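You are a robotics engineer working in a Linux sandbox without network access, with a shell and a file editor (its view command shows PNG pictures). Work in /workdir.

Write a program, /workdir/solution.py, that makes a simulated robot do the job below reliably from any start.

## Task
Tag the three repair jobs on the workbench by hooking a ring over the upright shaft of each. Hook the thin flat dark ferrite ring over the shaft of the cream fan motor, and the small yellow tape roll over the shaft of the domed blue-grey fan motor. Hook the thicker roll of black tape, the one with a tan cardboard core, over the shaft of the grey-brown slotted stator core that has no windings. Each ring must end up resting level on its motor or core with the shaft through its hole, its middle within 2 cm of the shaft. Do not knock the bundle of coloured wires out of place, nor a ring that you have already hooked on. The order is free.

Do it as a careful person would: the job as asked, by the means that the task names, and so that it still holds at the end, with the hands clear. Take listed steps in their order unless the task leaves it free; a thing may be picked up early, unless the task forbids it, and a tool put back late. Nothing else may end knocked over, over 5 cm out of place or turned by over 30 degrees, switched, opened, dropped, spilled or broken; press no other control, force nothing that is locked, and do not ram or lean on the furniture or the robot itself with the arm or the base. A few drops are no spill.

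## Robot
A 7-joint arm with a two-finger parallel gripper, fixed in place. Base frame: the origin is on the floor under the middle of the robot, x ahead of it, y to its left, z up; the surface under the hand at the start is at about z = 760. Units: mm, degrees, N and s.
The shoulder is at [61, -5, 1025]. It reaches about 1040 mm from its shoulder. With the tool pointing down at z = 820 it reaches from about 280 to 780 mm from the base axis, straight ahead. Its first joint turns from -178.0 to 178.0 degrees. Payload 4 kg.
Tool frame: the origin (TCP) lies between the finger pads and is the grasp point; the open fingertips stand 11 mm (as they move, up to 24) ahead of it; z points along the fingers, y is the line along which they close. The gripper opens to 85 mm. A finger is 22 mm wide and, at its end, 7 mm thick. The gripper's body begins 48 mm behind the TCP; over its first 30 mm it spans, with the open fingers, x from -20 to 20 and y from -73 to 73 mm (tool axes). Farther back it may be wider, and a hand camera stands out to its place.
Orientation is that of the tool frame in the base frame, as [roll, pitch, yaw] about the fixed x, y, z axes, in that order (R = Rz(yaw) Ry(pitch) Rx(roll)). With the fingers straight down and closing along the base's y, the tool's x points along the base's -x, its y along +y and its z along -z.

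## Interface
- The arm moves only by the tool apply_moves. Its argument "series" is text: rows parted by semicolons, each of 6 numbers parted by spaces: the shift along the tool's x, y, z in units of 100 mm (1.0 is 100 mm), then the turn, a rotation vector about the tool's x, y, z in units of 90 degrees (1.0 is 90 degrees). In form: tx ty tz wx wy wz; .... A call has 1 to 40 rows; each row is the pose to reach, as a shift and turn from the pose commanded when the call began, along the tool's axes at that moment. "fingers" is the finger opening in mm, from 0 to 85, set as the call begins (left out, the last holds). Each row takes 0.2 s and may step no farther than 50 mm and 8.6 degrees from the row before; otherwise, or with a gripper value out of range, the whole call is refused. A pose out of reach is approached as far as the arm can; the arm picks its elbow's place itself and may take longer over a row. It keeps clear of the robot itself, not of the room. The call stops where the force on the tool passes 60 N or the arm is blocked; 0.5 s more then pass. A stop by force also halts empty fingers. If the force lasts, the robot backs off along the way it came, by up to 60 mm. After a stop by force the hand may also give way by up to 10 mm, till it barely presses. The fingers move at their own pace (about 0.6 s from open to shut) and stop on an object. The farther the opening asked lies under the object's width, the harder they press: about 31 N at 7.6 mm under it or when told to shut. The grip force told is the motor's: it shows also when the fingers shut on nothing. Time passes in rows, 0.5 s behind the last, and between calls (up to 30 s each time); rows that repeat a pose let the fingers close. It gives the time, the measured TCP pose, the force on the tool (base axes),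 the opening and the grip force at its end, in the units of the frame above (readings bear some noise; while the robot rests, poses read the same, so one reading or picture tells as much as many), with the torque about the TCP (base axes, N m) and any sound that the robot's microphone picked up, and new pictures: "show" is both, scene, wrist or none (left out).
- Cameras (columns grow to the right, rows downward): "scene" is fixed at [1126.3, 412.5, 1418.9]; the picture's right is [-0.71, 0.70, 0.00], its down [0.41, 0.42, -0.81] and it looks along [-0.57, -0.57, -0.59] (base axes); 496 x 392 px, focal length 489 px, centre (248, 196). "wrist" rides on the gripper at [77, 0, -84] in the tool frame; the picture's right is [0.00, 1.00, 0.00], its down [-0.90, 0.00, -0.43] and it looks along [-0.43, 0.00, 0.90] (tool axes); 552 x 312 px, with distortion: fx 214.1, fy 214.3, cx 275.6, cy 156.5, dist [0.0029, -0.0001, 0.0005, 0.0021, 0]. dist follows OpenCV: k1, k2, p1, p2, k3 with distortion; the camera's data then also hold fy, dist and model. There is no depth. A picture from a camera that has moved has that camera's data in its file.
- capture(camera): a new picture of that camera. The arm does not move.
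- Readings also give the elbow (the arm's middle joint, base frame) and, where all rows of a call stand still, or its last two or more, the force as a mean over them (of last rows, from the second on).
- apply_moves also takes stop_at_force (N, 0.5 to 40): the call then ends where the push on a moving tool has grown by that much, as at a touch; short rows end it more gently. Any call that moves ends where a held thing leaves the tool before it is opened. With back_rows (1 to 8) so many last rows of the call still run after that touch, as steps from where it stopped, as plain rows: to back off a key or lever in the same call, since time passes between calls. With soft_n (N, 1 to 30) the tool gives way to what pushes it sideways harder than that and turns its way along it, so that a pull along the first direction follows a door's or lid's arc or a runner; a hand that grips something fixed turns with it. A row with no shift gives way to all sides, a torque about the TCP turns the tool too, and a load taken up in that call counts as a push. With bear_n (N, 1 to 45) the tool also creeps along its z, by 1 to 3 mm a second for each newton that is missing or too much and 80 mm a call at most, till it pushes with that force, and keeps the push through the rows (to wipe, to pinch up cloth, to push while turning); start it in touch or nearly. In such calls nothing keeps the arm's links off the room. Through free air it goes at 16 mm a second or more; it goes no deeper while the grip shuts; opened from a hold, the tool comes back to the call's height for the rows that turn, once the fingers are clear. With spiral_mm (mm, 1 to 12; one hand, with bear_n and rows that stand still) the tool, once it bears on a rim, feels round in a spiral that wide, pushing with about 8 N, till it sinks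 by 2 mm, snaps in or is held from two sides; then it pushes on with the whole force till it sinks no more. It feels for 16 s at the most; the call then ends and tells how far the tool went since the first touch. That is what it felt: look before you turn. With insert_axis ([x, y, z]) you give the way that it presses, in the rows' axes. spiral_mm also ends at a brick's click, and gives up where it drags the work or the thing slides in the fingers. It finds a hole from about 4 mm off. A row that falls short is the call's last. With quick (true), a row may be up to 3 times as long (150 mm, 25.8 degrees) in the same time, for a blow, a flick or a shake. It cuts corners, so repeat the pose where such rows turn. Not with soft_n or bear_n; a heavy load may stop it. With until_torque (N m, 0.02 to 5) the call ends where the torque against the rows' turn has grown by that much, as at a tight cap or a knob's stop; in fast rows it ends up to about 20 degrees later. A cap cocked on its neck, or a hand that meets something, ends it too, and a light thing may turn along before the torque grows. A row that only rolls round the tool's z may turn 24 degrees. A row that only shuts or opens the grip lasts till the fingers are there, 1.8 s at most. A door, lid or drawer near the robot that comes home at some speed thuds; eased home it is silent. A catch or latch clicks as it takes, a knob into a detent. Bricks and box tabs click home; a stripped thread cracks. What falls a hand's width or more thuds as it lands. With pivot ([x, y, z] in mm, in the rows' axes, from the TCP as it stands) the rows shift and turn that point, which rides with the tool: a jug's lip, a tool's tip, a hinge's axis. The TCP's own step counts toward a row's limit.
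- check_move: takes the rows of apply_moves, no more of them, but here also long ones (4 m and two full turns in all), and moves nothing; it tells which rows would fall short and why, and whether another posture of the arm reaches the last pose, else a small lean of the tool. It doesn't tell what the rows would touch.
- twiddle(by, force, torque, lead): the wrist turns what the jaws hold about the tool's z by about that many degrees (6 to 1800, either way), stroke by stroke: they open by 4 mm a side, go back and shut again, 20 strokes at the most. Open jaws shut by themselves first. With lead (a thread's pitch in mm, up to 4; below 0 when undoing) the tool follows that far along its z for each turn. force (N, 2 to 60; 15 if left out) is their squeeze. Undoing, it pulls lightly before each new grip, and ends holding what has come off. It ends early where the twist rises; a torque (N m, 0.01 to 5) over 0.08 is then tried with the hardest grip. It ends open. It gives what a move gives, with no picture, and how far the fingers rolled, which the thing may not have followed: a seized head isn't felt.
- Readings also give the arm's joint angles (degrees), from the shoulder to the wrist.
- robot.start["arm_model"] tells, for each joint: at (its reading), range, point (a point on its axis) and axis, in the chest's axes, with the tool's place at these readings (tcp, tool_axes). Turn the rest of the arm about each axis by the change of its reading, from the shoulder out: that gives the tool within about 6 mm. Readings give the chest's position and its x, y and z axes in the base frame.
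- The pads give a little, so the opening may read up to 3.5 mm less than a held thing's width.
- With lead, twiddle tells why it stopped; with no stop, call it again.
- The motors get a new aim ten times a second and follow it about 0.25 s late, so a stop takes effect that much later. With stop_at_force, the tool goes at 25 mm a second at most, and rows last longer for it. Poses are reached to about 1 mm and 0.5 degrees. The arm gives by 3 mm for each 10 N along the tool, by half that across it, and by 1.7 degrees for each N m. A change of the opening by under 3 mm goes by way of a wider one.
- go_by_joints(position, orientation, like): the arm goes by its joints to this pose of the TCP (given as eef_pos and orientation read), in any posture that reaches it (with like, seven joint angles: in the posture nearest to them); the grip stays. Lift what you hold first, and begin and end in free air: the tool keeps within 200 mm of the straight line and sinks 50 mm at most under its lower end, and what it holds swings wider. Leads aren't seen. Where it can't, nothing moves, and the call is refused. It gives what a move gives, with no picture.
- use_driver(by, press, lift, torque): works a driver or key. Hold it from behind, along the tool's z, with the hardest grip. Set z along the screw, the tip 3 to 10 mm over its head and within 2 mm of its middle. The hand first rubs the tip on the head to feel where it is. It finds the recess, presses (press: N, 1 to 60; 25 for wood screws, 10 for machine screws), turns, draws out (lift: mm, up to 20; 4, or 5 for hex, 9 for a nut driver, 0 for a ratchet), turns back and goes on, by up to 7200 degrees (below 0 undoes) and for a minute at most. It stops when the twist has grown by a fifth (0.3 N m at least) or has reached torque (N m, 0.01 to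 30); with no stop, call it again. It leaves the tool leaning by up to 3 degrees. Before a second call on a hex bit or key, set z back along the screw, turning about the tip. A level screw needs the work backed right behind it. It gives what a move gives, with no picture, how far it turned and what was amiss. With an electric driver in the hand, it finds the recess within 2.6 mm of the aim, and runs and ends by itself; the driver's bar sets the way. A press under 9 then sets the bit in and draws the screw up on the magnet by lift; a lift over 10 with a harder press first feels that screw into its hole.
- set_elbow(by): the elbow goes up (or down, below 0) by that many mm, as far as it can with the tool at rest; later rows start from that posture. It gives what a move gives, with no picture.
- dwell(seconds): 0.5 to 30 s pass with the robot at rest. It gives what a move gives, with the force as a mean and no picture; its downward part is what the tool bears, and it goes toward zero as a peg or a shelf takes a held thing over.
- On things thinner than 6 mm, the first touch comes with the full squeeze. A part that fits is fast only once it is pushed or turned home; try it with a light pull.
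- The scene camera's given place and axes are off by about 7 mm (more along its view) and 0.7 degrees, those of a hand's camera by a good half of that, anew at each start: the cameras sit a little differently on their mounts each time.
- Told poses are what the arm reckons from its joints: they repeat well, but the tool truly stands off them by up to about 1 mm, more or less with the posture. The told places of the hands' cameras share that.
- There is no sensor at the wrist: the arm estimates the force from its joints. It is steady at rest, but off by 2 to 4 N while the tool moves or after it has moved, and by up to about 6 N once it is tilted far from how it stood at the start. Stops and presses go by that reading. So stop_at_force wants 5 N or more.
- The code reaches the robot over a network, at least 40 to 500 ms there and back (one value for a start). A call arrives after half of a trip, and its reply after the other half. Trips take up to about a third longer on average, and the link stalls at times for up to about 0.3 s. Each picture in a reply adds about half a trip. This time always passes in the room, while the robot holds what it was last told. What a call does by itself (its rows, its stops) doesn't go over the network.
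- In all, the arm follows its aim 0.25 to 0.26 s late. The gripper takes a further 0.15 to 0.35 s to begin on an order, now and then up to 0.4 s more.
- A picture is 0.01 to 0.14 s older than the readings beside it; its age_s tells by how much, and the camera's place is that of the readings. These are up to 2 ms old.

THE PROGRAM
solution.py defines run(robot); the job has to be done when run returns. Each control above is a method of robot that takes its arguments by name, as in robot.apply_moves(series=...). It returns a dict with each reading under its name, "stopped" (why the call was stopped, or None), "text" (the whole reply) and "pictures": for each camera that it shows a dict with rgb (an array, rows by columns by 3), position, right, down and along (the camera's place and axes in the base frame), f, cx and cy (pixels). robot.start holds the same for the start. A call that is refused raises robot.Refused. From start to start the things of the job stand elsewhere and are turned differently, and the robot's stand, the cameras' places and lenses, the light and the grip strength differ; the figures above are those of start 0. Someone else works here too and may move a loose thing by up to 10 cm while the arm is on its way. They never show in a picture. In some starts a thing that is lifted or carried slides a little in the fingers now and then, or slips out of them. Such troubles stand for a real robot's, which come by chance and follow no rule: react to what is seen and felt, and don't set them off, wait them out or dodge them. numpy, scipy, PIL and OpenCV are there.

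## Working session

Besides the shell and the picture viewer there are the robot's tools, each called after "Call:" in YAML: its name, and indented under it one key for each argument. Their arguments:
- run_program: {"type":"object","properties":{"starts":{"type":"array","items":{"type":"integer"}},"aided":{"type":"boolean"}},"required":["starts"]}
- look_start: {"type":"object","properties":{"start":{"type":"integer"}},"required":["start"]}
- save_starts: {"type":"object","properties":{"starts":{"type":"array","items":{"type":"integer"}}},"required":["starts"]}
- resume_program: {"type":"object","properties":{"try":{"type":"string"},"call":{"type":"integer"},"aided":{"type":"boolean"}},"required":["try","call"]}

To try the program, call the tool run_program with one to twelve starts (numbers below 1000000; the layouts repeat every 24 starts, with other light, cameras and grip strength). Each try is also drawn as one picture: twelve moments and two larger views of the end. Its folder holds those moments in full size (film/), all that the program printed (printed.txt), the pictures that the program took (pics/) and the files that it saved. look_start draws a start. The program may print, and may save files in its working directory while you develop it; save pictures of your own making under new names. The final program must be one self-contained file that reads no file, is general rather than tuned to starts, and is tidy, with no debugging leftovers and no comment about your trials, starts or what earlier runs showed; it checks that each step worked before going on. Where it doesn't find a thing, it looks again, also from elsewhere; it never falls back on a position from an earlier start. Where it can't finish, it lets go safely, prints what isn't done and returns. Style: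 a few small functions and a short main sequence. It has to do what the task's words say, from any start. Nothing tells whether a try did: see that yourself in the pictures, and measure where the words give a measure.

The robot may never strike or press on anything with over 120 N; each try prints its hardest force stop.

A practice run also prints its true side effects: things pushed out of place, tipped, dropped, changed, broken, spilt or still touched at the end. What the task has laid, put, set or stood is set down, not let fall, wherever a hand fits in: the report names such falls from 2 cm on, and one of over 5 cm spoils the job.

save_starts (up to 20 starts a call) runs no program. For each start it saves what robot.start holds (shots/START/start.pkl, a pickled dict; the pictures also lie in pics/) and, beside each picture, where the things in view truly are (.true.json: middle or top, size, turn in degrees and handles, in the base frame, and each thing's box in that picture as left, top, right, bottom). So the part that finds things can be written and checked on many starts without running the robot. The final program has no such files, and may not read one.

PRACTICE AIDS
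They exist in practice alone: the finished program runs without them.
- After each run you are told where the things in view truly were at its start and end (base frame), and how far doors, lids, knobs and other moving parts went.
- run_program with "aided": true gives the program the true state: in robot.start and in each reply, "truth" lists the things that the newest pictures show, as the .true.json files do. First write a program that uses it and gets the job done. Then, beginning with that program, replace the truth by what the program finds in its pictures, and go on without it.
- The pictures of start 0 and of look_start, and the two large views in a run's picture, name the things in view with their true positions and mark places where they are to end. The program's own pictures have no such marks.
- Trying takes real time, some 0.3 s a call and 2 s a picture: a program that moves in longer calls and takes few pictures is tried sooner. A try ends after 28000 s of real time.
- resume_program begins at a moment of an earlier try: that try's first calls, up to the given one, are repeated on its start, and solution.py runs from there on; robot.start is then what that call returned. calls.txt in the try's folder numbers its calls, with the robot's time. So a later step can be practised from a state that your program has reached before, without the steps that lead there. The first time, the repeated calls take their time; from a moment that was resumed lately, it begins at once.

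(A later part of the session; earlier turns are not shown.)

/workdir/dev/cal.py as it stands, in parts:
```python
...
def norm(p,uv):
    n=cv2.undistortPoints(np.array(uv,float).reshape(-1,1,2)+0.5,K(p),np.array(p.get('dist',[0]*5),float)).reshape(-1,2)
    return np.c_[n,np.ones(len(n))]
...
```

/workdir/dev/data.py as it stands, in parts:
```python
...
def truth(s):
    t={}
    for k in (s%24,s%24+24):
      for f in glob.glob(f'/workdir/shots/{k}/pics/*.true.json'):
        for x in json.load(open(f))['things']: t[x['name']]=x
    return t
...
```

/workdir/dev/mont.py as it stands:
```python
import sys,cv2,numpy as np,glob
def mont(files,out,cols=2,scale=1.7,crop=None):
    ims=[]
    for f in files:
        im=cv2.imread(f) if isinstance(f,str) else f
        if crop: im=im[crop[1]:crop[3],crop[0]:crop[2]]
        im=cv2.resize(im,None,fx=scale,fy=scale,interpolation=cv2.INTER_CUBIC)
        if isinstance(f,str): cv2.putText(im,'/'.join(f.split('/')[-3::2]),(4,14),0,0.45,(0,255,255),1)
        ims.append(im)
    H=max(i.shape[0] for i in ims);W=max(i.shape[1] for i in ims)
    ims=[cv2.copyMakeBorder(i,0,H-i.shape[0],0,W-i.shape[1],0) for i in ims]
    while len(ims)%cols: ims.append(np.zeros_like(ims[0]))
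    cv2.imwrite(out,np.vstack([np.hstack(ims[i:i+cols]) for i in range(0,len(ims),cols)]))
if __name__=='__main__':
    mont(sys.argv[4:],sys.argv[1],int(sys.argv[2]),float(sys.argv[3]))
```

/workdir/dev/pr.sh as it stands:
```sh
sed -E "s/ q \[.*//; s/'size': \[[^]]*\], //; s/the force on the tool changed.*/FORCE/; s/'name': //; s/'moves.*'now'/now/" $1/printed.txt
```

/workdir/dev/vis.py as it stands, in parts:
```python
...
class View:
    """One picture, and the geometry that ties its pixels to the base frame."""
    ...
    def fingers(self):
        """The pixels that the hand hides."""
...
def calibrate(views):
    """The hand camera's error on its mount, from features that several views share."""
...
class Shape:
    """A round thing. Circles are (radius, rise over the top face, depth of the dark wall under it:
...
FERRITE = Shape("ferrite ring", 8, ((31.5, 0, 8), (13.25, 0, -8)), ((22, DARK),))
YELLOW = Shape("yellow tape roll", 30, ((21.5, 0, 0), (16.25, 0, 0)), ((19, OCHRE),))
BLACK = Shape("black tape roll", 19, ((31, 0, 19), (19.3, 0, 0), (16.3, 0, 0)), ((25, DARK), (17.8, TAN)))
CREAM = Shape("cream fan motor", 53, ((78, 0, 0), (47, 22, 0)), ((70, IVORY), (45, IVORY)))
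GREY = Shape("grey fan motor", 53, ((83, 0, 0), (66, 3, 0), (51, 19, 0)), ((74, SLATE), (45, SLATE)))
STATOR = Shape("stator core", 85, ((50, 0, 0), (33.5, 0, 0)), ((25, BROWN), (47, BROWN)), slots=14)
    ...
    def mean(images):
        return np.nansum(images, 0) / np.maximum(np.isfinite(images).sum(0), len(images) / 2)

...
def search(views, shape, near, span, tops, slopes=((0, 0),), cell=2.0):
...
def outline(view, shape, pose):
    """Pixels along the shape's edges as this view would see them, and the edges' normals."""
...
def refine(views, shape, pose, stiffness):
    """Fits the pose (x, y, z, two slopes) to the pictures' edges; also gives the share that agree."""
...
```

View /workdir/runs/005_start0/film.png

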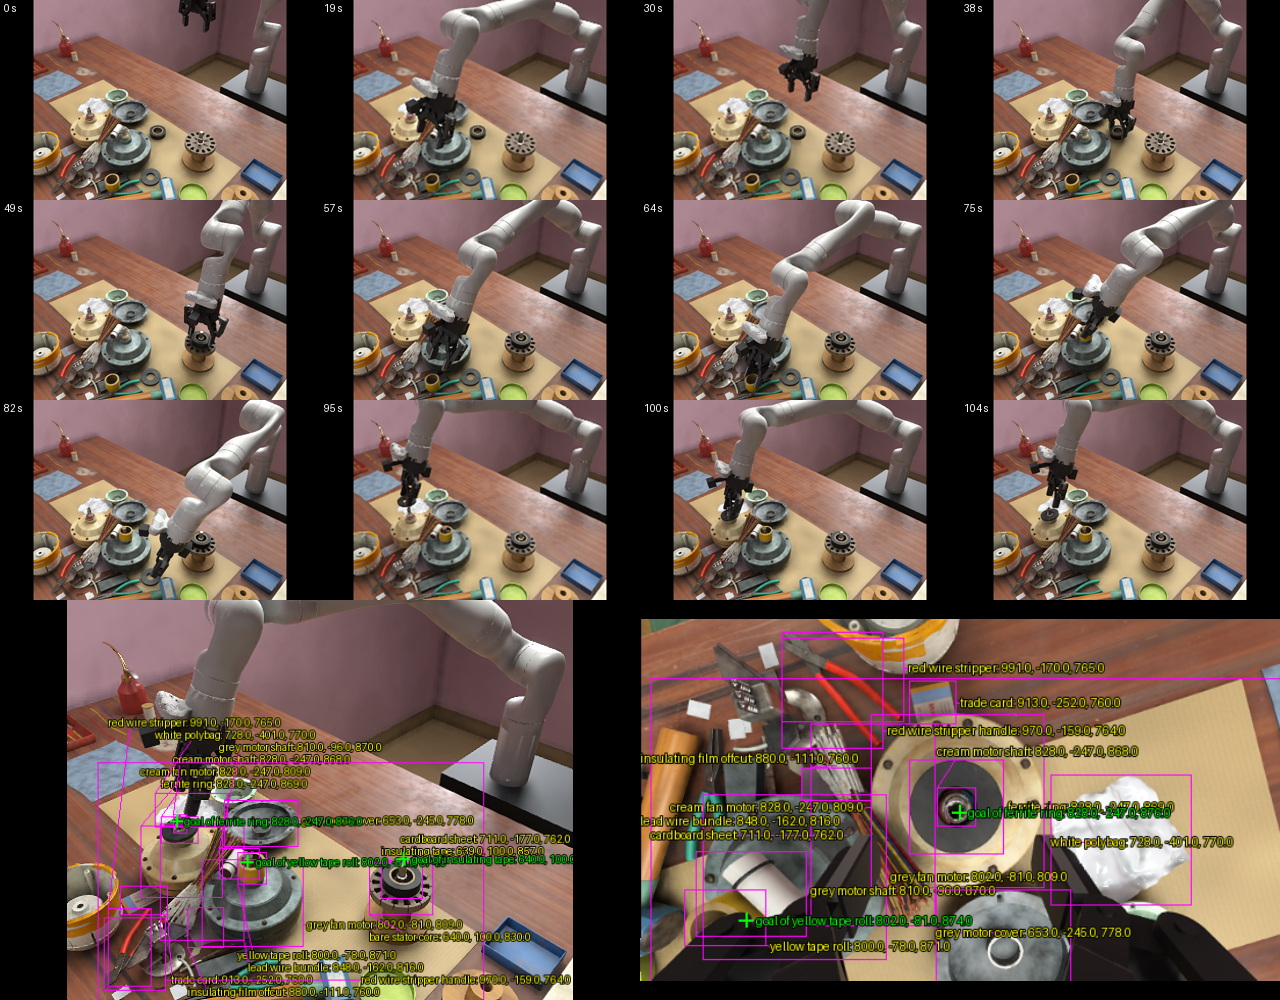

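```bash
cd /workdir; ls runs/007_start3/pics; python3 dev/mont.py v/a.png 3 1.0 $(ls runs/007_start3/pics/*wrist.png | sed -n '2,13p'); cat runs/005_start0/solution.py | tail -50; sh dev/pr.sh runs/005_start0
```

```text
000_scene.json
000_scene.png
000_wrist.json
000_wrist.png
003_wrist.json
003_wrist.png
004_wrist.json
004_wrist.png
005_wrist.json
005_wrist.png
007_wrist.json
007_wrist.png
008_wrist.json
008_wrist.png
010_wrist.json
010_wrist.png
011_wrist.json
011_wrist.png
012_wrist.json
012_wrist.png
014_wrist.json
014_wrist.png
015_wrist.json
015_wrist.png
016_wrist.json
016_wrist.png
017_wrist.json
017_wrist.png
019_wrist.json
019_wrist.png
020_wrist.json
020_wrist.png
021_wrist.json
021_wrist.png
022_wrist.json
022_wrist.png
024_wrist.json
024_wrist.png
def truth(rep):
    t = rep['truth']
    if isinstance(t, dict): t = t.get('things', t)
    return {x['name']: x for x in t}
def tip(w): return 11 + np.sqrt(57.15**2 - (w/2 - 5)**2) - 43.1
def U(az): return np.array([np.cos(np.radians(az)), np.sin(np.radians(az)), 0])
def grip_pose(c, zlow, s, w, az, tilt):
    R = lean(az, tilt)
    corner = np.array([c[0], c[1], zlow]) - s * U(az)
    return corner - R.apply([-11, 0, tip(w)]), R
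def show(a, *names):
    T = truth(a.last)
    for n in names:
        if n in T: print('   TRUE', {k: v for k, v in T[n].items() if k != 'box'})
def stereo(a, name, c, z, az, tilt=25, b=35):
    R = lean(az, tilt); cam = R.apply([77, 0, -84])
    for d in ([0,0],[0,b],[0,-b],[-b,0],[-b/2,b/2]):
        o = d[0]*U(az) + d[1]*U(az+90)
        a.move([c[0]-cam[0]+o[0], c[1]-cam[1]+o[1], z], R, show='wrist', tag='st '+name, fingers=85)
def job(a, T, ring, post, w, zlow, s, az, tilt, paz, off, seat):
    c = np.array(T[ring]['centre']); g = np.array(T[post]['centre']); bottom = T[ring]['foot_top_z'][0]
    p, R = grip_pose(c, zlow, s, w, az, tilt)
    a.move([a.p[0], a.p[1], 950])
    pre = p + R.apply([0,0,-60])
    a.move([pre[0], pre[1], 950], R, fingers=w+10)
    a.move(pre, R, show='both', tag='pre '+ring)
    a.move(p + R.apply([0,0,-3]), R, step=10, stop_at_force=8, tag='down')
    a.move(p, R, show='both', tag='at', stop_at_force=8); show(a, ring)
    a.move(a.p, a.R, hold=4, fingers=w-12, show='both', tag='shut'); show(a, ring)
    held = a.R.inv().apply(np.array([c[0], c[1], bottom]) - a.p)
    a.move(pre, R, step=15, show='wrist', tag='lift'); show(a, ring)
    a.move([pre[0], pre[1], 960], R)
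    R = lean(paz, tilt)
    at = lambda z: np.array([g[0]+off[0], g[1]+off[1], z]) - R.apply(held)
    a.move(at(925), R, show='wrist', tag='over'); show(a, ring)
    a.move(at(905), R, show='both', tag='over'); show(a, ring)
    a.move(at(seat-4), R, step=3, stop_at_force=6, show='both', tag='seat'); show(a, ring, 'grey motor shaft')
    print('bottom at', a.p + a.R.apply(held))
    a.move(a.p, a.R, hold=3, fingers=w+10, show='both', tag='open'); show(a, ring)
    a.move(a.p + R.apply([0,0,-50]), R, step=15, show='both', tag='away'); show(a, ring)
def run(robot):
    a = Arm(robot)
    T = truth(robot.start)
    g = np.array(T['grey fan motor']['centre'])
    a.home(bearing(g))
    for n, z in (('grey fan motor', 950), ('yellow tape roll', 930), ('ferrite ring', 930)):
        c = T[n]['centre']; stereo(a, n, c, z, bearing(c))
    job(a, T, 'insulating tape', 'bare stator core', 62, 766, 8, 0, 10, 10, (0, 0), 848)
    job(a, T, 'yellow tape roll', 'grey fan motor', 43, 788, 7, 0, 30, -55, (-2.1, 4), 855)
    job(a, T, 'ferrite ring', 'cream fan motor', 63, 764, 6, -58, 22, -18, (0, 0), 855)
home [ 656.9  -65.  1079.6] [-179.6, -24.9, -6.6] F [-1.0, 0.1, -0.2] w 85.3 0.0 None
st grey fan motor [767.8 -77.4 949.8] [179.7, -24.9, -6.0] F [-1.3, 0.9, -1.4] w 85.3 0.1 None
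st grey fan motor [771.5 -42.6 950.9] [179.7, -25.0, -6.0] F [1.8, 0.8, 0.1] w 85.3 0.1 None
st grey fan motor [ 764.  -112.6  949.6] [-179.9, -25.3, -6.2] F [0.3, 1.4, 0.5] w 85.3 0.1 None
st grey fan motor [732.8 -73.7 949.6] [180.0, -24.8, -6.3] F [0.9, -0.7, 0.5] w 85.3 0.0 None
st grey fan motor [752.9 -57.5 949.9] [-179.9, -25.0, -6.3] F [1.5, 0.7, -0.3] w 85.3 0.1 None
st yellow tape roll [875.  -13.2 930.4] [-179.8, -25.2, -1.1] F [1.1, 0.4, 0.1] w 85.3 0.1 None
st yellow tape roll [876.7  21.9 930.8] [179.8, -24.9, -0.9] F [-1.1, 0.4, -1.1] w 85.3 0.1 None
st yellow tape roll [875.8 -48.9 929.5] [179.9, -24.9, -0.9] F [-0.8, 2.2, -0.6] w 85.3 0.1 None
st yellow tape roll [840.8 -12.8 930. ] [-179.9, -25.1, -0.8] F [1.1, -1.9, 0.1] w 85.3 0.2 None
st yellow tape roll [858.1   4.6 929.5] [-179.9, -25.0, -0.8] F [0.7, 0.1, -0.7] w 85.3 0.0 None
st ferrite ring [770.7  37.7 931.1] [-180.0, -25.3, 2.9] F [2.0, 1.0, 0.0] w 85.3 0.1 None
st ferrite ring [769.1  73.7 929.3] [179.7, -24.8, 3.0] F [-0.1, -1.0, 0.1] w 85.3 0.0 None
st ferrite ring [773.    2.9 929.3] [-179.9, -24.8, 3.2] F [-0.6, 0.1, -0.2] w 85.3 0.0 None
st ferrite ring [735.7  36.9 931. ] [-179.8, -25.0, 3.1] F [2.0, 2.1, 0.7] w 85.3 0.0 None
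st ferrite ring [752.5  54.4 929.2] [179.9, -25.2, 2.9] F [1.9, 1.2, -2.3] w 85.3 0.1 None
 [752.2  54.7 949.9] [179.9, -25.2, 2.8] F [1.0, 2.0, -0.3] w 85.3 0.0 None
 [640.1 -87.9 950.8] [179.9, -10.0, 0.2] F [1.4, 0.4, -0.1] w 72.1 0.0 None
pre insulating tape [638.5 -86.4 845.5] [179.9, -9.9, 0.3] F [0.4, -0.5, -0.3] w 72.1 0.1 None
down [648.8 -87.1 789.1] [179.9, -9.9, -0.2] F [1.2, 1.5, 1.4] w 72.1 0.1 None
at [649.3 -87.4 786.3] [-179.7, -10.3, -0.3] F [2.0, -0.1, 0.7] w 72.4 0.0 None
   TRUE {'insulating tape', 'centre': [650.0, -87.0, 773.0], 'yaw': 18.0, 'tilt': 0, 'foot_top_z': [763.0, 782.0]}
shut [649.7 -87.3 786.7] [-179.7, -10.3, -0.3] F [0.8, -0.4, 0.3] w 60.8 29.2 None
   TRUE {'insulating tape', 'centre': [650.0, -87.0, 773.0], 'yaw': 18.0, 'tilt': 0, 'foot_top_z': [763.0, 782.0]}
lift [639.1 -86.9 845.5] [-179.8, -9.9, 0.2] F [-1.4, -0.8, -0.4] w 60.8 29.4 None
   TRUE {'insulating tape', 'centre': [639.0, -87.0, 831.0], 'yaw': 18.0, 'tilt': 0, 'foot_top_z': [822.0, 841.0]}
 [640.  -86.1 959.6] [179.8, -9.9, -0.1] F [-0.8, -0.3, -0.8] w 59.9 27.5 None
over [638.9  99.5 948.8] [-179.9, -10.2, 9.9] F [1.2, 0.4, -0.8] w 59.9 27.1 None
   TRUE {'insulating tape', 'centre': [638.0, 100.0, 931.0], 'yaw': 25.0, 'tilt': 3, 'foot_top_z': [920.0, 942.0]}
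over [640.5  99.8 928.8] [179.8, -9.7, 10.0] F [-1.6, -0.1, -0.6] w 59.9 27.6 None
   TRUE {'insulating tape', 'centre': [640.0, 100.0, 911.0], 'yaw': 25.0, 'tilt': 2, 'foot_top_z': [900.0, 922.0]}
seat [639.9 100.  876.6] [-179.9, -10.2, 10.4] F [-0.8, -0.8, 2.0] w 59.9 27.5 stopped in row 21: FORCE
   TRUE {'insulating tape', 'centre': [639.0, 100.0, 859.0], 'yaw': 25.0, 'tilt': 3, 'foot_top_z': [847.0, 870.0]}
   TRUE {'grey motor shaft', 'centre': [810.0, -96.0, 870.0], now: 0.1, 'shut_open': [0.0, 360.0]}
bottom at [640.11328459 100.26280272 852.89861936]
open [639.9 100.  876.6] [-179.9, -10.2, 10.4] F [-0.3, -0.5, 0.9] w 72.1 0.1 None
   TRUE {'insulating tape', 'centre': [640.0, 100.0, 857.0], 'yaw': 25.0, 'tilt': 0, 'foot_top_z': [848.0, 867.0]}
away [631.3  98.6 925.9] [-179.8, -10.2, 9.9] F [0.2, 1.7, -2.7] w 72.1 0.1 None
   TRUE {'insulating tape', 'centre': [640.0, 100.0, 857.0], 'yaw': 25.0, 'tilt': 0, 'foot_top_z': [848.0, 867.0]}
 [631.6  98.8 950.3] [179.9, -10.0, 9.9] F [1.2, 0.4, -0.4] w 72.1 0.0 None
 [870.8 -14.8 948.2] [179.9, -29.6, -0.1] F [1.9, 2.2, 0.4] w 53.2 0.0 None
pre yellow tape roll [872.  -13.7 865.5] [-179.7, -30.1, -0.2] F [2.7, 0.1, -1.1] w 53.2 0.1 None
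down [899.6 -13.7 816.2] [179.9, -30.4, 0.0] F [0.7, -1.6, 0.7] w 53.2 0.0 None
at [901.1 -14.2 812.6] [179.9, -29.6, 0.0] F [-0.4, -0.3, -0.6] w 53.2 0.1 None
   TRUE {'yellow tape roll', 'centre': [910.0, -14.0, 788.0], 'yaw': 90.0, 'tilt': 1, 'foot_top_z': [772.0, 803.0]}
shut [900.9 -14.4 812.7] [-180.0, -29.6, -0.1] F [-0.3, -0.4, -0.7] w 43.2 31.0 None
   TRUE {'yellow tape roll', 'centre': [910.0, -14.0, 788.0], 'yaw': 90.0, 'tilt': 1, 'foot_top_z': [772.0, 803.0]}
lift [871. -14. 865.] [179.9, -29.9, 0.5] F [-0.1, 0.0, -0.6] w 43.2 30.7 None
   TRUE {'yellow tape roll', 'centre': [880.0, -14.0, 840.0], 'yaw': 91.0, 'tilt': 1, 'foot_top_z': [825.0, 856.0]}
 [870.6 -14.3 960.8] [-179.7, -30.2, -0.2] F [-1.4, 1.1, -0.3] w 43.2 30.3 None
over [794.5 -68.8 965.6] [180.0, -30.4, -55.0] F [1.3, -0.7, 0.8] w 43.2 30.8 None
   TRUE {'yellow tape roll', 'centre': [800.0, -76.0, 940.0], 'yaw': 35.0, 'tilt': 1, 'foot_top_z': [925.0, 956.0]}
over [794.2 -70.3 945. ] [179.9, -29.9, -54.9] F [0.9, -2.5, -1.1] w 43.2 30.5 None
   TRUE {'yellow tape roll', 'centre': [799.0, -78.0, 920.0], 'yaw': 35.0, 'tilt': 1, 'foot_top_z': [904.0, 936.0]}
seat [794.8 -70.7 898.7] [-179.9, -30.4, -55.0] F [1.2, -0.9, 2.8] w 43.2 30.9 stopped in row 18: FORCE
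   TRUE {'yellow tape roll', 'centre': [800.0, -78.0, 874.0], 'yaw': 35.0, 'tilt': 1, 'foot_top_z': [858.0, 889.0]}
   TRUE {'grey motor shaft', 'centre': [810.0, -96.0, 870.0], now: 0.6, 'shut_open': [0.0, 360.0]}
bottom at [800.74203133 -78.33967402 858.13169162]
open [794.  -69.6 899. ] [-180.0, -30.1, -55.0] F [-1.1, -1.7, -0.4] w 52.9 0.1 None
   TRUE {'yellow tape roll', 'centre': [800.0, -78.0, 871.0], 'yaw': 35.0, 'tilt': 3, 'foot_top_z': [855.0, 887.0]}
away [779.7 -49.  943.2] [-179.9, -29.9, -55.3] F [3.3, -1.3, -0.8] w 52.9 0.2 None
   TRUE {'yellow tape roll', 'centre': [800.0, -78.0, 871.0], 'yaw': 35.0, 'tilt': 3, 'foot_top_z': [855.0, 887.0]}
 [779.6 -49.1 949.6] [-179.8, -29.8, -55.3] F [0.9, -1.0, -2.3] w 52.9 0.0 None
 [792.1  61.7 949.4] [179.8, -21.9, -57.8] F [0.3, 0.1, 0.1] w 72.9 0.0 None
pre ferrite ring [791.2  60.8 840.8] [-179.9, -22.2, -58.0] F [0.6, 0.8, -0.1] w 72.9 0.2 None
down [803.4  43.2 787.6] [-179.9, -22.1, -58.1] F [-0.3, -0.7, 0.6] w 72.9 0.1 None
at [803.4  42.3 785.7] [-180.0, -21.6, -58.0] F [-0.5, 1.0, -0.8] w 72.9 0.1 None
   TRUE {'ferrite ring', 'centre': [805.0, 40.0, 767.0], 'yaw': 90.0, 'tilt': 0, 'foot_top_z': [763.0, 771.0]}
shut [803.4  42.5 786.1] [-180.0, -21.6, -58.0] F [-0.7, 0.8, -0.8] w 62.9 30.5 None
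   TRUE {'ferrite ring', 'centre': [805.0, 40.0, 767.0], 'yaw': 90.0, 'tilt': 0, 'foot_top_z': [763.0, 771.0]}
lift [792.1  61.4 840.5] [179.9, -22.0, -58.1] F [1.0, -1.7, -1.7] w 62.9 30.8 None
   TRUE {'ferrite ring', 'centre': [793.0, 59.0, 822.0], 'yaw': 90.0, 'tilt': 0, 'foot_top_z': [817.0, 826.0]}
 [790.5  62.4 960.9] [-180.0, -22.1, -58.0] F [0.2, -1.8, 0.0] w 62.9 31.1 None
over [ 825.7 -246.8  948.2] [179.8, -21.9, -17.9] F [-0.8, 1.2, -2.2] w 62.4 31.3 None
   TRUE {'ferrite ring', 'centre': [828.0, -247.0, 929.0], 'yaw': 133.0, 'tilt': 1, 'foot_top_z': [924.0, 933.0]}
over [ 825.1 -245.1  927.7] [-179.7, -22.1, -18.1] F [0.8, -0.1, -1.8] w 62.4 31.3 None
   TRUE {'ferrite ring', 'centre': [827.0, -246.0, 907.0], 'yaw': 134.0, 'tilt': 3, 'foot_top_z': [901.0, 913.0]}
seat [ 826.1 -246.5  889.5] [179.7, -22.4, -17.9] F [1.3, -0.6, 1.5] w 62.4 30.4 stopped in row 16: FORCE
   TRUE {'ferrite ring', 'centre': [828.0, -247.0, 869.0], 'yaw': 134.0, 'tilt': 3, 'foot_top_z': [863.0, 874.0]}
   TRUE {'grey motor shaft', 'centre': [810.0, -96.0, 870.0], now: 0.3, 'shut_open': [0.0, 360.0]}
bottom at [ 829.20444811 -247.59318871  866.44382208]
open [ 825.4 -246.4  889.2] [180.0, -21.9, -18.0] F [1.1, 0.2, -1.0] w 73.7 0.0 None
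   TRUE {'ferrite ring', 'centre': [828.0, -247.0, 869.0], 'yaw': 134.0, 'tilt': 3, 'foot_top_z': [863.0, 875.0]}
away [ 807.1 -240.7  936.1] [-180.0, -22.2, -18.0] F [0.3, 2.4, -2.0] w 73.7 0.1 None
   TRUE {'ferrite ring', 'centre': [828.0, -247.0, 869.0], 'yaw': 134.0, 'tilt': 3, 'foot_top_z': [863.0, 875.0]}
```

View /workdir/v/a.png

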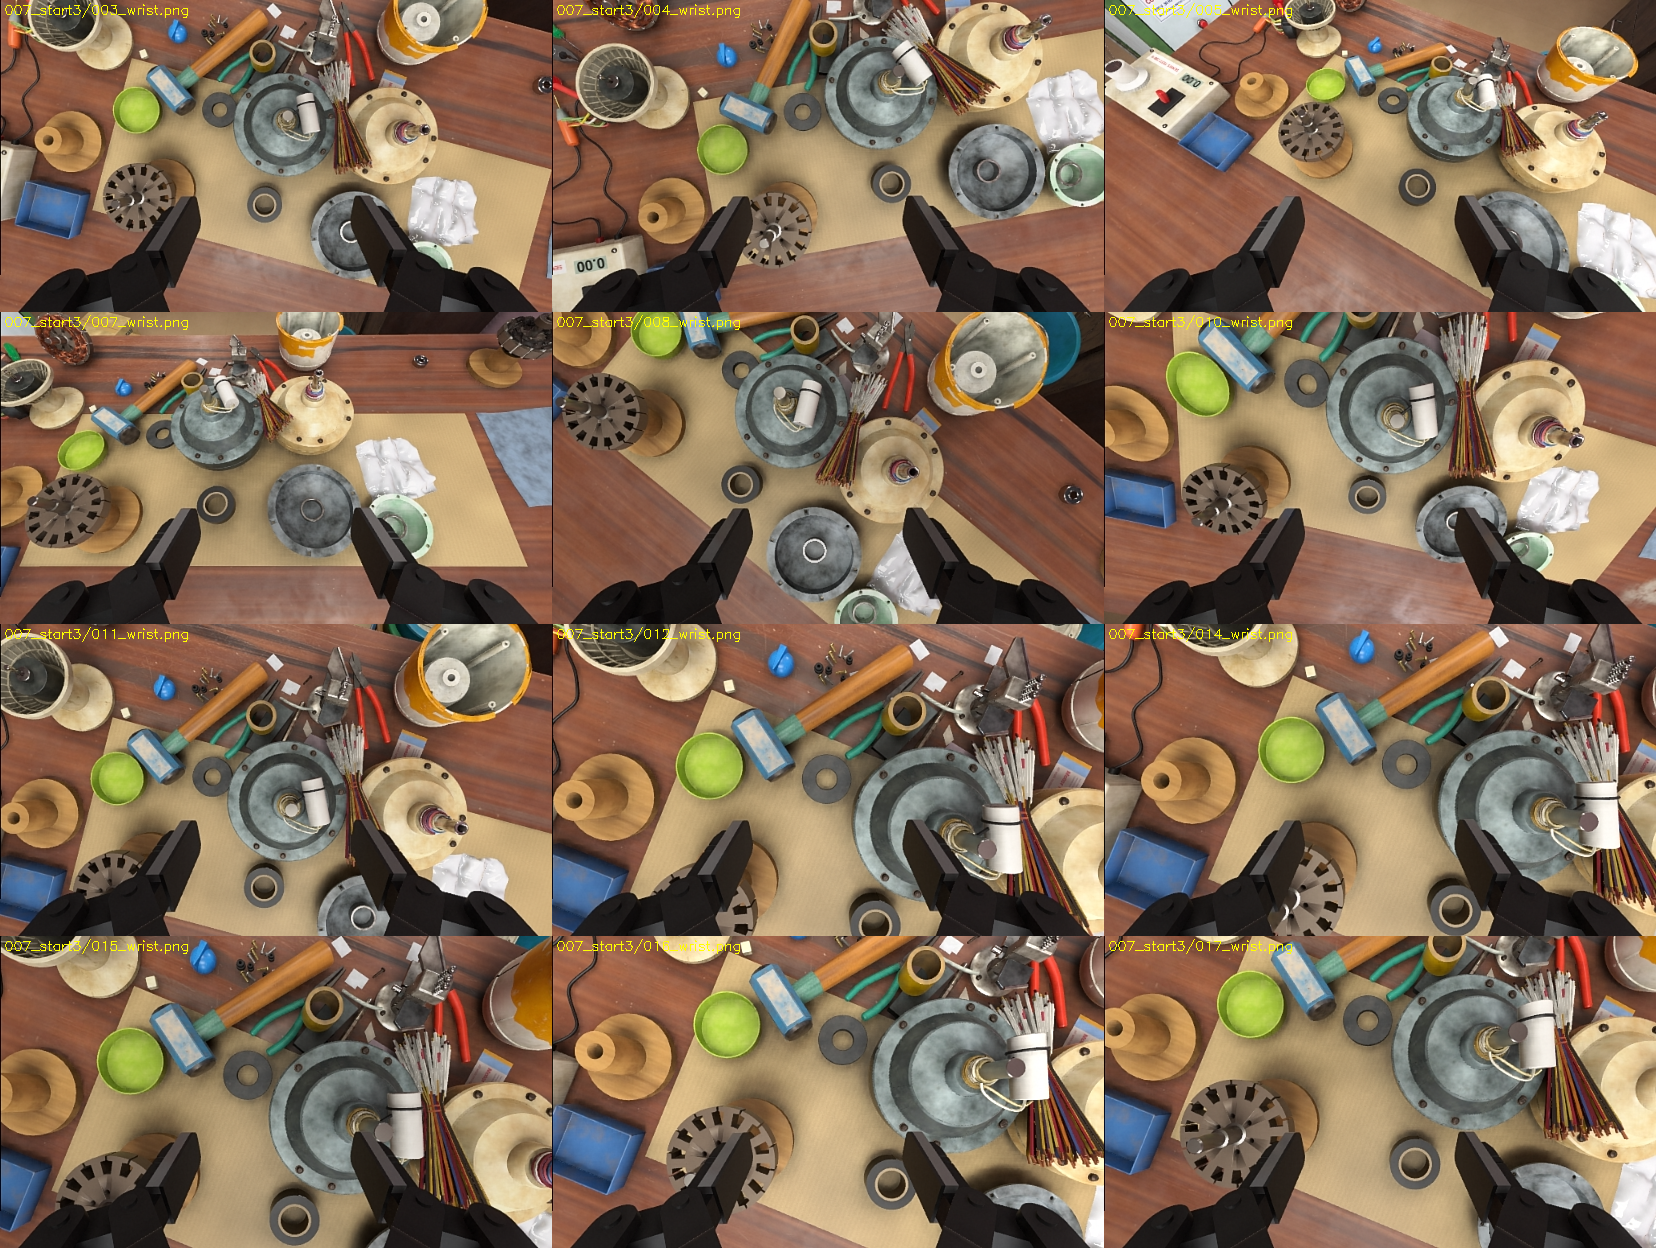

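```bash
cd /workdir; cat > dev/t3.py <<'E'
import sys,time; sys.path.insert(0,'dev')
from vis import *; from data import *
np.set_printoptions(suppress=True,precision=0,linewidth=200)
SH={'cream fan motor':CREAM,'grey fan motor':GREY,'bare stator core':STATOR}
for s in range(40):
    st=pickle.load(open(f'shots/{s}/start.pkl','rb')); v=View(st['pictures']['scene']); T=truth(s); row=''
    aim=v.origin+v.axes[:,2]*(760-v.origin[2])/v.axes[2,2]
    t=time.time()
    for n,sh in SH.items():
        b=search([v],sh,aim,600,[763+sh.height],cell=3.0)
        row+=' | %.2f %.2f e%4.0f'%(b[0],b[2],np.linalg.norm(b[1][:2]-T[n]['centre'][:2]))
    print(s,aim[:2]-T['grey fan motor']['centre'][:2],row,'%.1f'%(time.time()-t))
E
python3 dev/t3.py 2>&1 | grep -v Warn
```

```text
0 [-308. -147.]  | 0.25 0.14 e  16 | 0.29 0.21 e   9 | 0.95 0.21 e   9 0.9
1 [-37. 196.]  | 0.17 0.15 e   7 | 0.46 0.21 e   6 | 0.39 0.09 e   5 1.1
2 [-236.  148.]  | 0.42 0.19 e   7 | 0.55 0.24 e  10 | 0.77 0.13 e  14 0.9
3 [-284. -171.]  | 0.23 0.10 e   4 | 0.26 0.15 e   3 | 0.95 0.18 e   7 0.8
4 [-295.  -89.]  | 0.25 0.12 e  22 | 0.43 0.29 e  19 | 0.62 0.15 e  16 0.8
5 [-218.   72.]  | 0.43 0.16 e  16 | 0.39 0.25 e  19 | 0.80 0.12 e  18 1.0
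6 [-322.   67.]  | 0.40 0.17 e  14 | 0.43 0.25 e  16 | 0.63 0.09 e  22 1.0
7 [-380. -130.]  | 0.28 0.14 e   8 | 0.33 0.16 e   7 | 0.80 0.17 e   7 0.9
8 [-277. -169.]  | 0.27 0.12 e  10 | 0.39 0.23 e   7 | 0.95 0.18 e   7 0.8
9 [-255. -127.]  | 0.36 0.13 e   8 | 0.46 0.24 e   4 | 0.70 0.14 e   1 0.9
10 [-308.   49.]  | 0.43 0.17 e   2 | 0.41 0.20 e   6 | 0.71 0.11 e   8 1.5
11 [-278.  -57.]  | 0.24 0.10 e  12 | 0.27 0.12 e  14 | 0.82 0.15 e  10 0.9
12 [-251. -253.]  | 0.14 0.14 e   8 | 0.29 0.16 e   5 | 1.07 0.15 e   3 0.8
13 [  16. -192.]  | 0.17 0.12 e   9 | 0.41 0.27 e   7 | 0.96 0.17 e   6 0.7
14 [-326.   44.]  | 0.18 0.12 e  17 | 0.38 0.26 e  16 | 0.93 0.16 e  16 0.7
15 [-281.   72.]  | 0.29 0.14 e   5 | 0.38 0.19 e   4 | 0.81 0.13 e   2 1.2
16 [-249. -236.]  | 0.21 0.13 e   7 | 0.38 0.22 e   9 | 1.18 0.22 e  10 1.2
17 [-331. -146.]  | 0.22 0.15 e   9 | 0.32 0.25 e   6 | 0.87 0.14 e  10 0.8
18 [-270. -169.]  | 0.18 0.14 e  12 | 0.38 0.29 e   9 | 1.30 0.28 e   6 0.9
19 [  -4. -286.]  | 0.15 0.14 e  15 | 0.36 0.24 e   7 | 1.06 0.16 e   6 0.9
20 [-342.   51.]  | 0.35 0.15 e   9 | 0.42 0.22 e  10 | 0.74 0.15 e  12 1.2
21 [-297. -140.]  | 0.23 0.11 e  14 | 0.36 0.22 e  15 | 0.78 0.13 e  15 1.5
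22 [-263. -142.]  | 0.31 0.12 e  14 | 0.42 0.24 e  11 | 1.05 0.20 e   7 1.0
23 [  43. -311.]  | 0.16 0.15 e  18 | 0.37 0.22 e  16 | 1.16 0.17 e  10 0.8
24 [-221.  101.]  | 0.39 0.17 e   2 | 0.31 0.22 e   2 | 0.67 0.13 e   1 0.9
25 [-273. -121.]  | 0.20 0.15 e  12 | 0.42 0.31 e  10 | 0.93 0.16 e   8 0.8
26 [-258.  -32.]  | 0.38 0.15 e   7 | 0.48 0.22 e   9 | 0.81 0.16 e  10 1.3
27 [-243. -156.]  | 0.25 0.14 e   7 | 0.41 0.29 e   6 | 1.00 0.19 e   7 1.0
28 [-262.  106.]  | 0.41 0.17 e  11 | 0.46 0.24 e   8 | 0.85 0.12 e   6 0.8
29 [-276. -142.]  | 0.35 0.12 e  14 | 0.45 0.24 e  15 | 0.87 0.17 e  20 0.8
30 [-226. -167.]  | 0.23 0.11 e  12 | 0.40 0.29 e  11 | 0.95 0.19 e  14 0.8
31 [-317.  -15.]  | 0.34 0.15 e  10 | 0.39 0.17 e   9 | 0.77 0.14 e   3 1.0
32 [-239.  -66.]  | 0.36 0.13 e   9 | 0.49 0.23 e  11 | 1.02 0.15 e  12 1.3
33 [-217.  -81.]  | 0.32 0.13 e  20 | 0.39 0.16 e  17 | 1.08 0.17 e  21 1.2
34 [-259.  -58.]  | 0.23 0.13 e   6 | 0.35 0.23 e   7 | 0.87 0.16 e   8 1.6
35 [-235. -255.]  | 0.21 0.16 e   7 | 0.41 0.26 e   2 | 1.23 0.18 e   2 0.7
36 [-230.   19.]  | 0.39 0.18 e   5 | 0.58 0.28 e   4 | 0.70 0.10 e   1 0.7
37 [-248. -200.]  | 0.19 0.12 e  25 | 0.37 0.21 e  23 | 1.05 0.18 e  20 0.8
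38 [ 33. 267.]  | 0.25 0.12 e   9 | 0.44 0.24 e  11 | 0.71 0.12 e  16 0.8
39 [-264.  104.]  | 0.40 0.15 e   3 | 0.50 0.25 e   3 | 0.61 0.11 e   6 1.5
```

```bash
cd /workdir; cat > dev/t4.py <<'E'
import sys,time; sys.path.insert(0,'dev')
from vis import *; from data import *
np.set_printoptions(suppress=True,precision=1,linewidth=200)
L=log('005_start0'); m=calibrate([View(l['pictures']['wrist'],l['gripper_width']) for l in log('004_start0') if 'wrist' in l['pictures']][:10]); print(m)
def tr(l):
    t=l['truth']; t=t.get('things',t) if isinstance(t,dict) else t
    return {x['name']:x for x in t}
ims=[]
for k0,sh,n in ((15,BLACK,'insulating tape'),(24,YELLOW,'yellow tape roll'),(33,FERRITE,'ferrite ring')):
    for k in (0,3,4,5,8):
        l=L[k0+k]; v=View(l['pictures']['wrist'],l['gripper_width'],m); T=tr(l)[n]
        top=np.array(T['centre'])+[0,0,sh.height/2]
        b=search([v],sh,top+[3,3,0],14,top[2]+np.array([-5,1,7]),cell=1.0)
        r=refine([v],sh,b[1],np.array([.01,.01,.1,.2,.2]))
        print(n,l['tag'],'%.2f'%b[0],b[1][:3]-top,'%.2f'%r[0],r[1]-np.r_[top,0,0],T['tilt'])
        im=cv2.resize(v.picture['rgb'][:,:,::-1],None,fx=2,fy=2); im[cv2.resize(v.fingers().astype('u1'),None,fx=2,fy=2)>0,2]+=40
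        for p in outline(v,sh,r[1])[0]: cv2.circle(im,tuple((p*2+.5).round().astype(int)),1,(0,255,0),-1)
        ims.append(im[140:560,390:714])
cv2.imwrite('v/a.png',np.vstack([np.hstack(ims[i:i+5]) for i in (0,5,10)]))
E
python3 dev/t4.py 2>&1 | grep -v Warn
```

```text
[ 1.7  0.6  5.2 -0.4  0.3  0.1]
insulating tape pre insulating tape 0.66 [ 2. -1.  1.] 0.71 [ 3.9 -0.8  5.4  0.5  3.2] 0
insulating tape lift 0.48 [3. 0. 1.] 0.76 [ 4.8 -0.2  4.5  0.1  0.6] 0
insulating tape over 0.41 [ 3. -1.  1.] 0.77 [ 4.5 -0.3  4.4  0.6 -2.7] 3
insulating tape over 0.40 [ 3. -1.  1.] 0.70 [ 2.8 -0.8  1.1 -0.2  1.8] 2
insulating tape away 0.53 [2. 0. 1.] 0.74 [ 3.1 -0.2  5.1 -0.4  4.2] 0
yellow tape roll pre yellow tape roll 0.68 [ 2. -1. -5.] 1.00 [ 1.5 -1.5  0.8  4.   0.7] 1
yellow tape roll lift 0.37 [ 2. -1.  1.] 0.91 [ 1.7 -0.6  2.4  1.6 -6.4] 1
yellow tape roll over 0.32 [ 0. -2.  1.] 0.82 [ 0.8 -2.4  2.5  8.3  6.8] 1
yellow tape roll over 0.30 [ 1. -2.  1.] 0.82 [ 1.  -1.6  2.2 -0.5 -5.6] 1
yellow tape roll away 0.67 [ 0. -1.  1.] 0.98 [ 0.1 -1.   0.6 -2.4 -0.2] 3
ferrite ring pre ferrite ring 0.59 [ 0. -2.  1.] 0.99 [ 0.8 -1.8 -0.5  5.   2. ] 0
ferrite ring lift 0.51 [ 1. -1. -5.] 0.81 [ 1.1 -1.3 -1.2  2.5  0.6] 0
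ferrite ring over 0.54 [ 1. -1. -5.] 0.87 [ 1.3 -1.5 -1.4  2.3  2.9] 1
ferrite ring over 0.52 [ 2. -1.  1.] 0.83 [ 1.8 -0.6 -1.6  1.2  3.5] 3
ferrite ring away 0.79 [ 2. -2.  1.] 0.78 [ 1.7 -1.4 -1.6  0.6  0.1] 3
```

View /workdir/v/a.png

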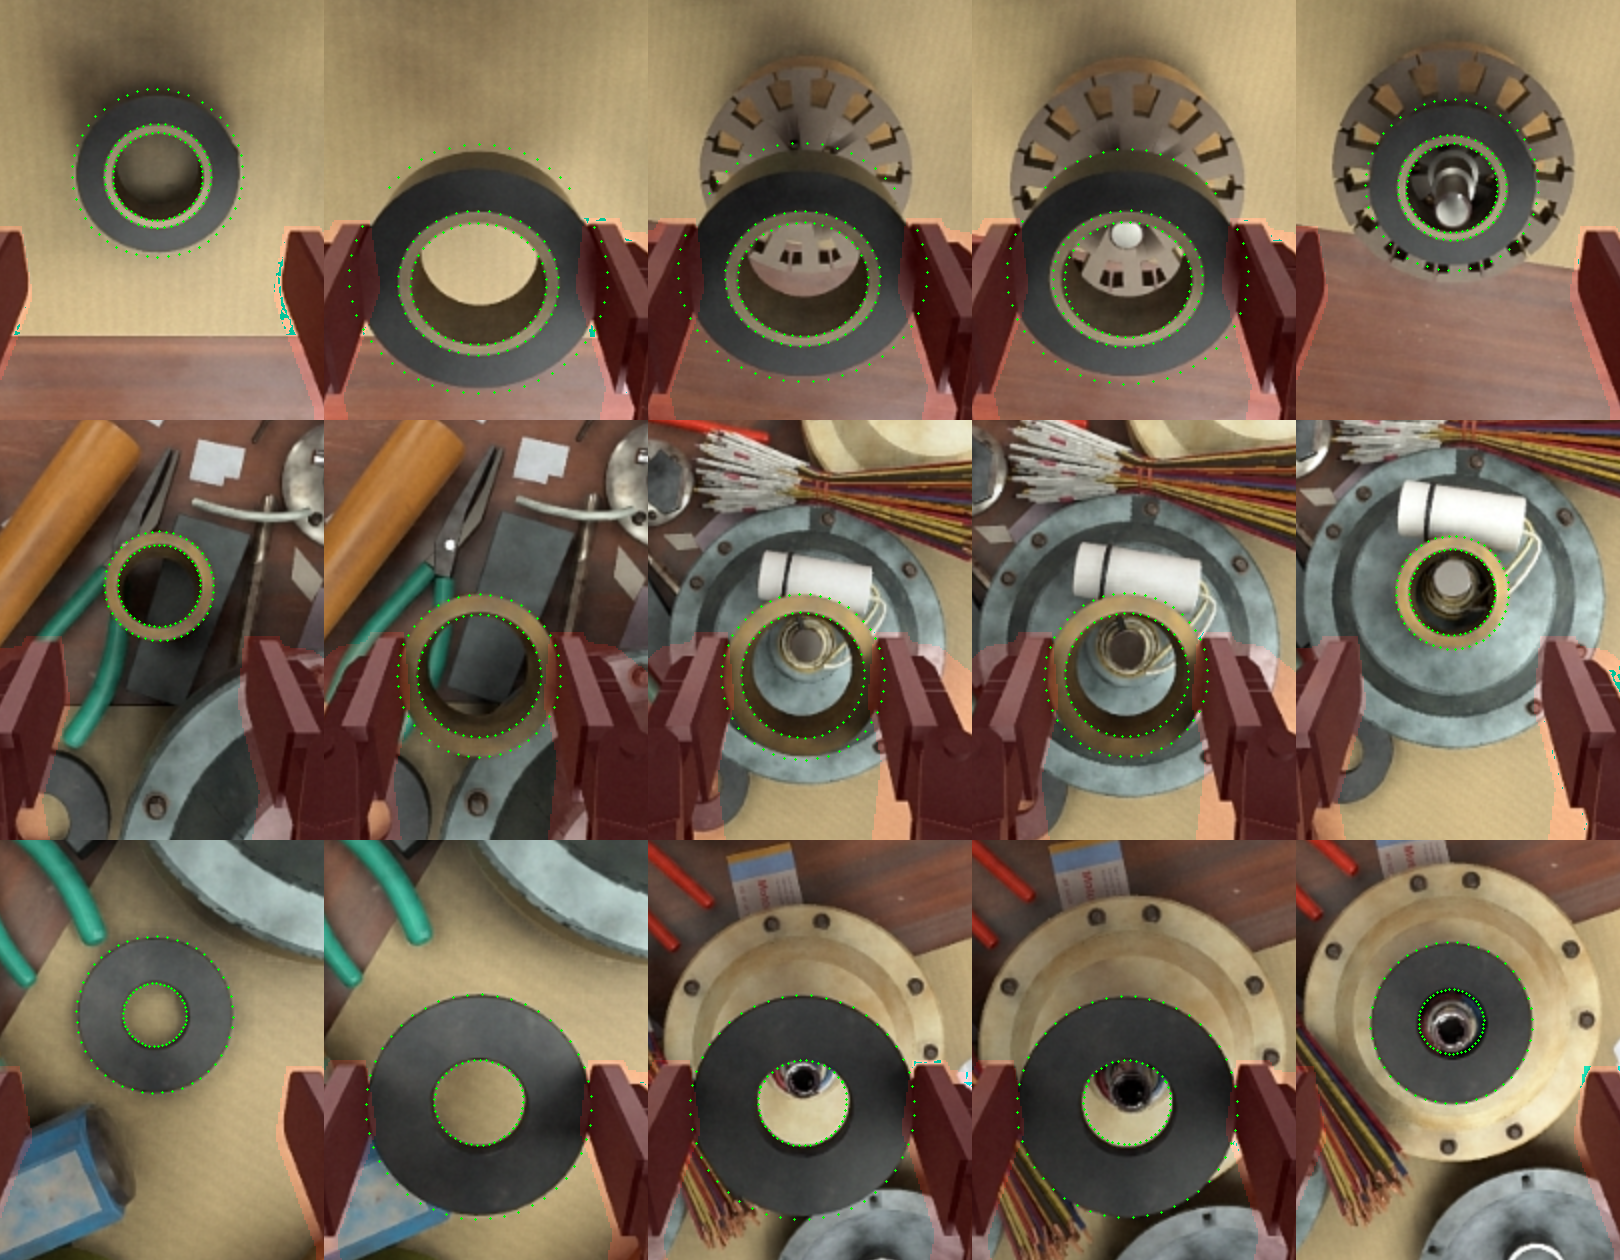

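```bash
cd /workdir; cat > dev/t5.py <<'E'
import sys,time; sys.path.insert(0,'dev')
from vis import *; from data import *
np.set_printoptions(suppress=True,precision=2,linewidth=200)
L=log('005_start0'); V=[View(l['pictures']['wrist'],l['gripper_width']) for l in L]
m=calibrate(V[:15]+[V[15],V[23],V[24],V[32],V[33],V[41]]); print(m, np.load('dev/c004.npy'))
def tr(l):
    t=l['truth']; t=t.get('things',t) if isinstance(t,dict) else t
    return {x['name']:x for x in t}
for k0,sh,n,rs in ((15,BLACK,'insulating tape',(31,20,16.8)),(24,YELLOW,'yellow tape roll',(21.5,16.25)),(33,FERRITE,'ferrite ring',(31.5,13.25))):
  for k in (0,1,3,8):
    l=L[k0+k]; v=View(l['pictures']['wrist'],l['gripper_width'],m); T=tr(l)[n]
    top=np.array(T['centre']); top[2]=np.mean(T['foot_top_z'])+sh.height/2
    row=[]
    for i,r in enumerate(rs):
        s1=Shape('x',sh.height,((r,0,sh.circles[i][2]),),())
        b=search([v],sh,top,6,[top[2]],cell=1.0)[1]
        sc,p=refine([v],s1,b,np.array([.01,.01,.001,50,50]))
        f=(v.origin[2]-top[2])/(v.origin[2]-p[2]); c=v.origin+(p[:3]-v.origin)*f
        row.append('r %.2f c %s %.2f'%(r*f,(c-top)[:2],sc))
    print(n,l['tag'][:4],' | '.join(row))
E
python3 dev/t5.py 2>&1 | grep -v Warn; cat runs/005_start0/pics/000_wrist.json; cat runs/005_start0/calls.txt | head -5
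```

```text
[ 1.04  2.02  4.57 -0.26  0.25  0.06] [ 1.14  1.08  4.35 -0.32  0.22  0.07]
insulating tape pre  r 31.02 c [ 0.92 -0.06] 0.91 | r 20.43 c [ 0.77 -0.06] 1.00 | r 17.21 c [ 0.8  -0.05] 1.00
insulating tape at r 30.90 c [0.76 0.04] 0.92 | r 20.37 c [0.68 0.02] 1.00 | r 17.19 c [ 0.71 -0.01] 1.00
insulating tape lift r 30.87 c [0.71 0.6 ] 1.00 | r 20.35 c [0.86 0.61] 1.00 | r 17.25 c [0.91 0.59] 0.98
insulating tape away r 31.02 c [0.1  0.04] 0.90 | r 20.38 c [0.1  0.05] 1.00 | r 17.13 c [0.17 0.1 ] 1.00
yellow tape roll pre  r 21.57 c [ 0.42 -0.53] 1.00 | r 16.59 c [ 0.52 -0.61] 1.00
yellow tape roll at r 21.52 c [ 0.13 -0.48] 1.00 | r 16.67 c [ 0.04 -0.49] 1.00
yellow tape roll lift r 21.45 c [0.66 0.26] 0.92 | r 16.66 c [0.6  0.18] 1.00
yellow tape roll away r 21.51 c [0.09 0.26] 0.94 | r 16.58 c [0.06 0.31] 1.00
ferrite ring pre  r 31.62 c [0.67 0.05] 0.98 | r 13.20 c [0.56 0.38] 1.00
ferrite ring at r 31.48 c [0.45 0.13] 0.96 | r 13.51 c [0.09 0.59] 0.98
ferrite ring lift r 31.28 c [1.26 0.  ] 1.00 | r 13.58 c [0.92 0.4 ] 1.00
ferrite ring away r 31.32 c [ 0.87 -0.27] 1.00 | r 12.93 c [ 1.95 -0.08] 0.81
{"position": [335.4, -130.6, 1198.4], "right": [0.0001, 1.0, 0.0005], "down": [0.9018, -0.0003, 0.4322], "along": [0.4322, 0.0004, -0.9018], "f": 214.1, "cx": 275.6, "cy": 156.5, "fy": 214.3, "dist": [0.0029, -0.0001, 0.0005, 0.0021, 0], "model": "radial", "age_s": 0.043}1 8.1 s go_by_joints
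2 9.9 s apply_moves
3 11.1 s apply_moves
4 12.4 s apply_moves
5 13.6 s apply_moves
```

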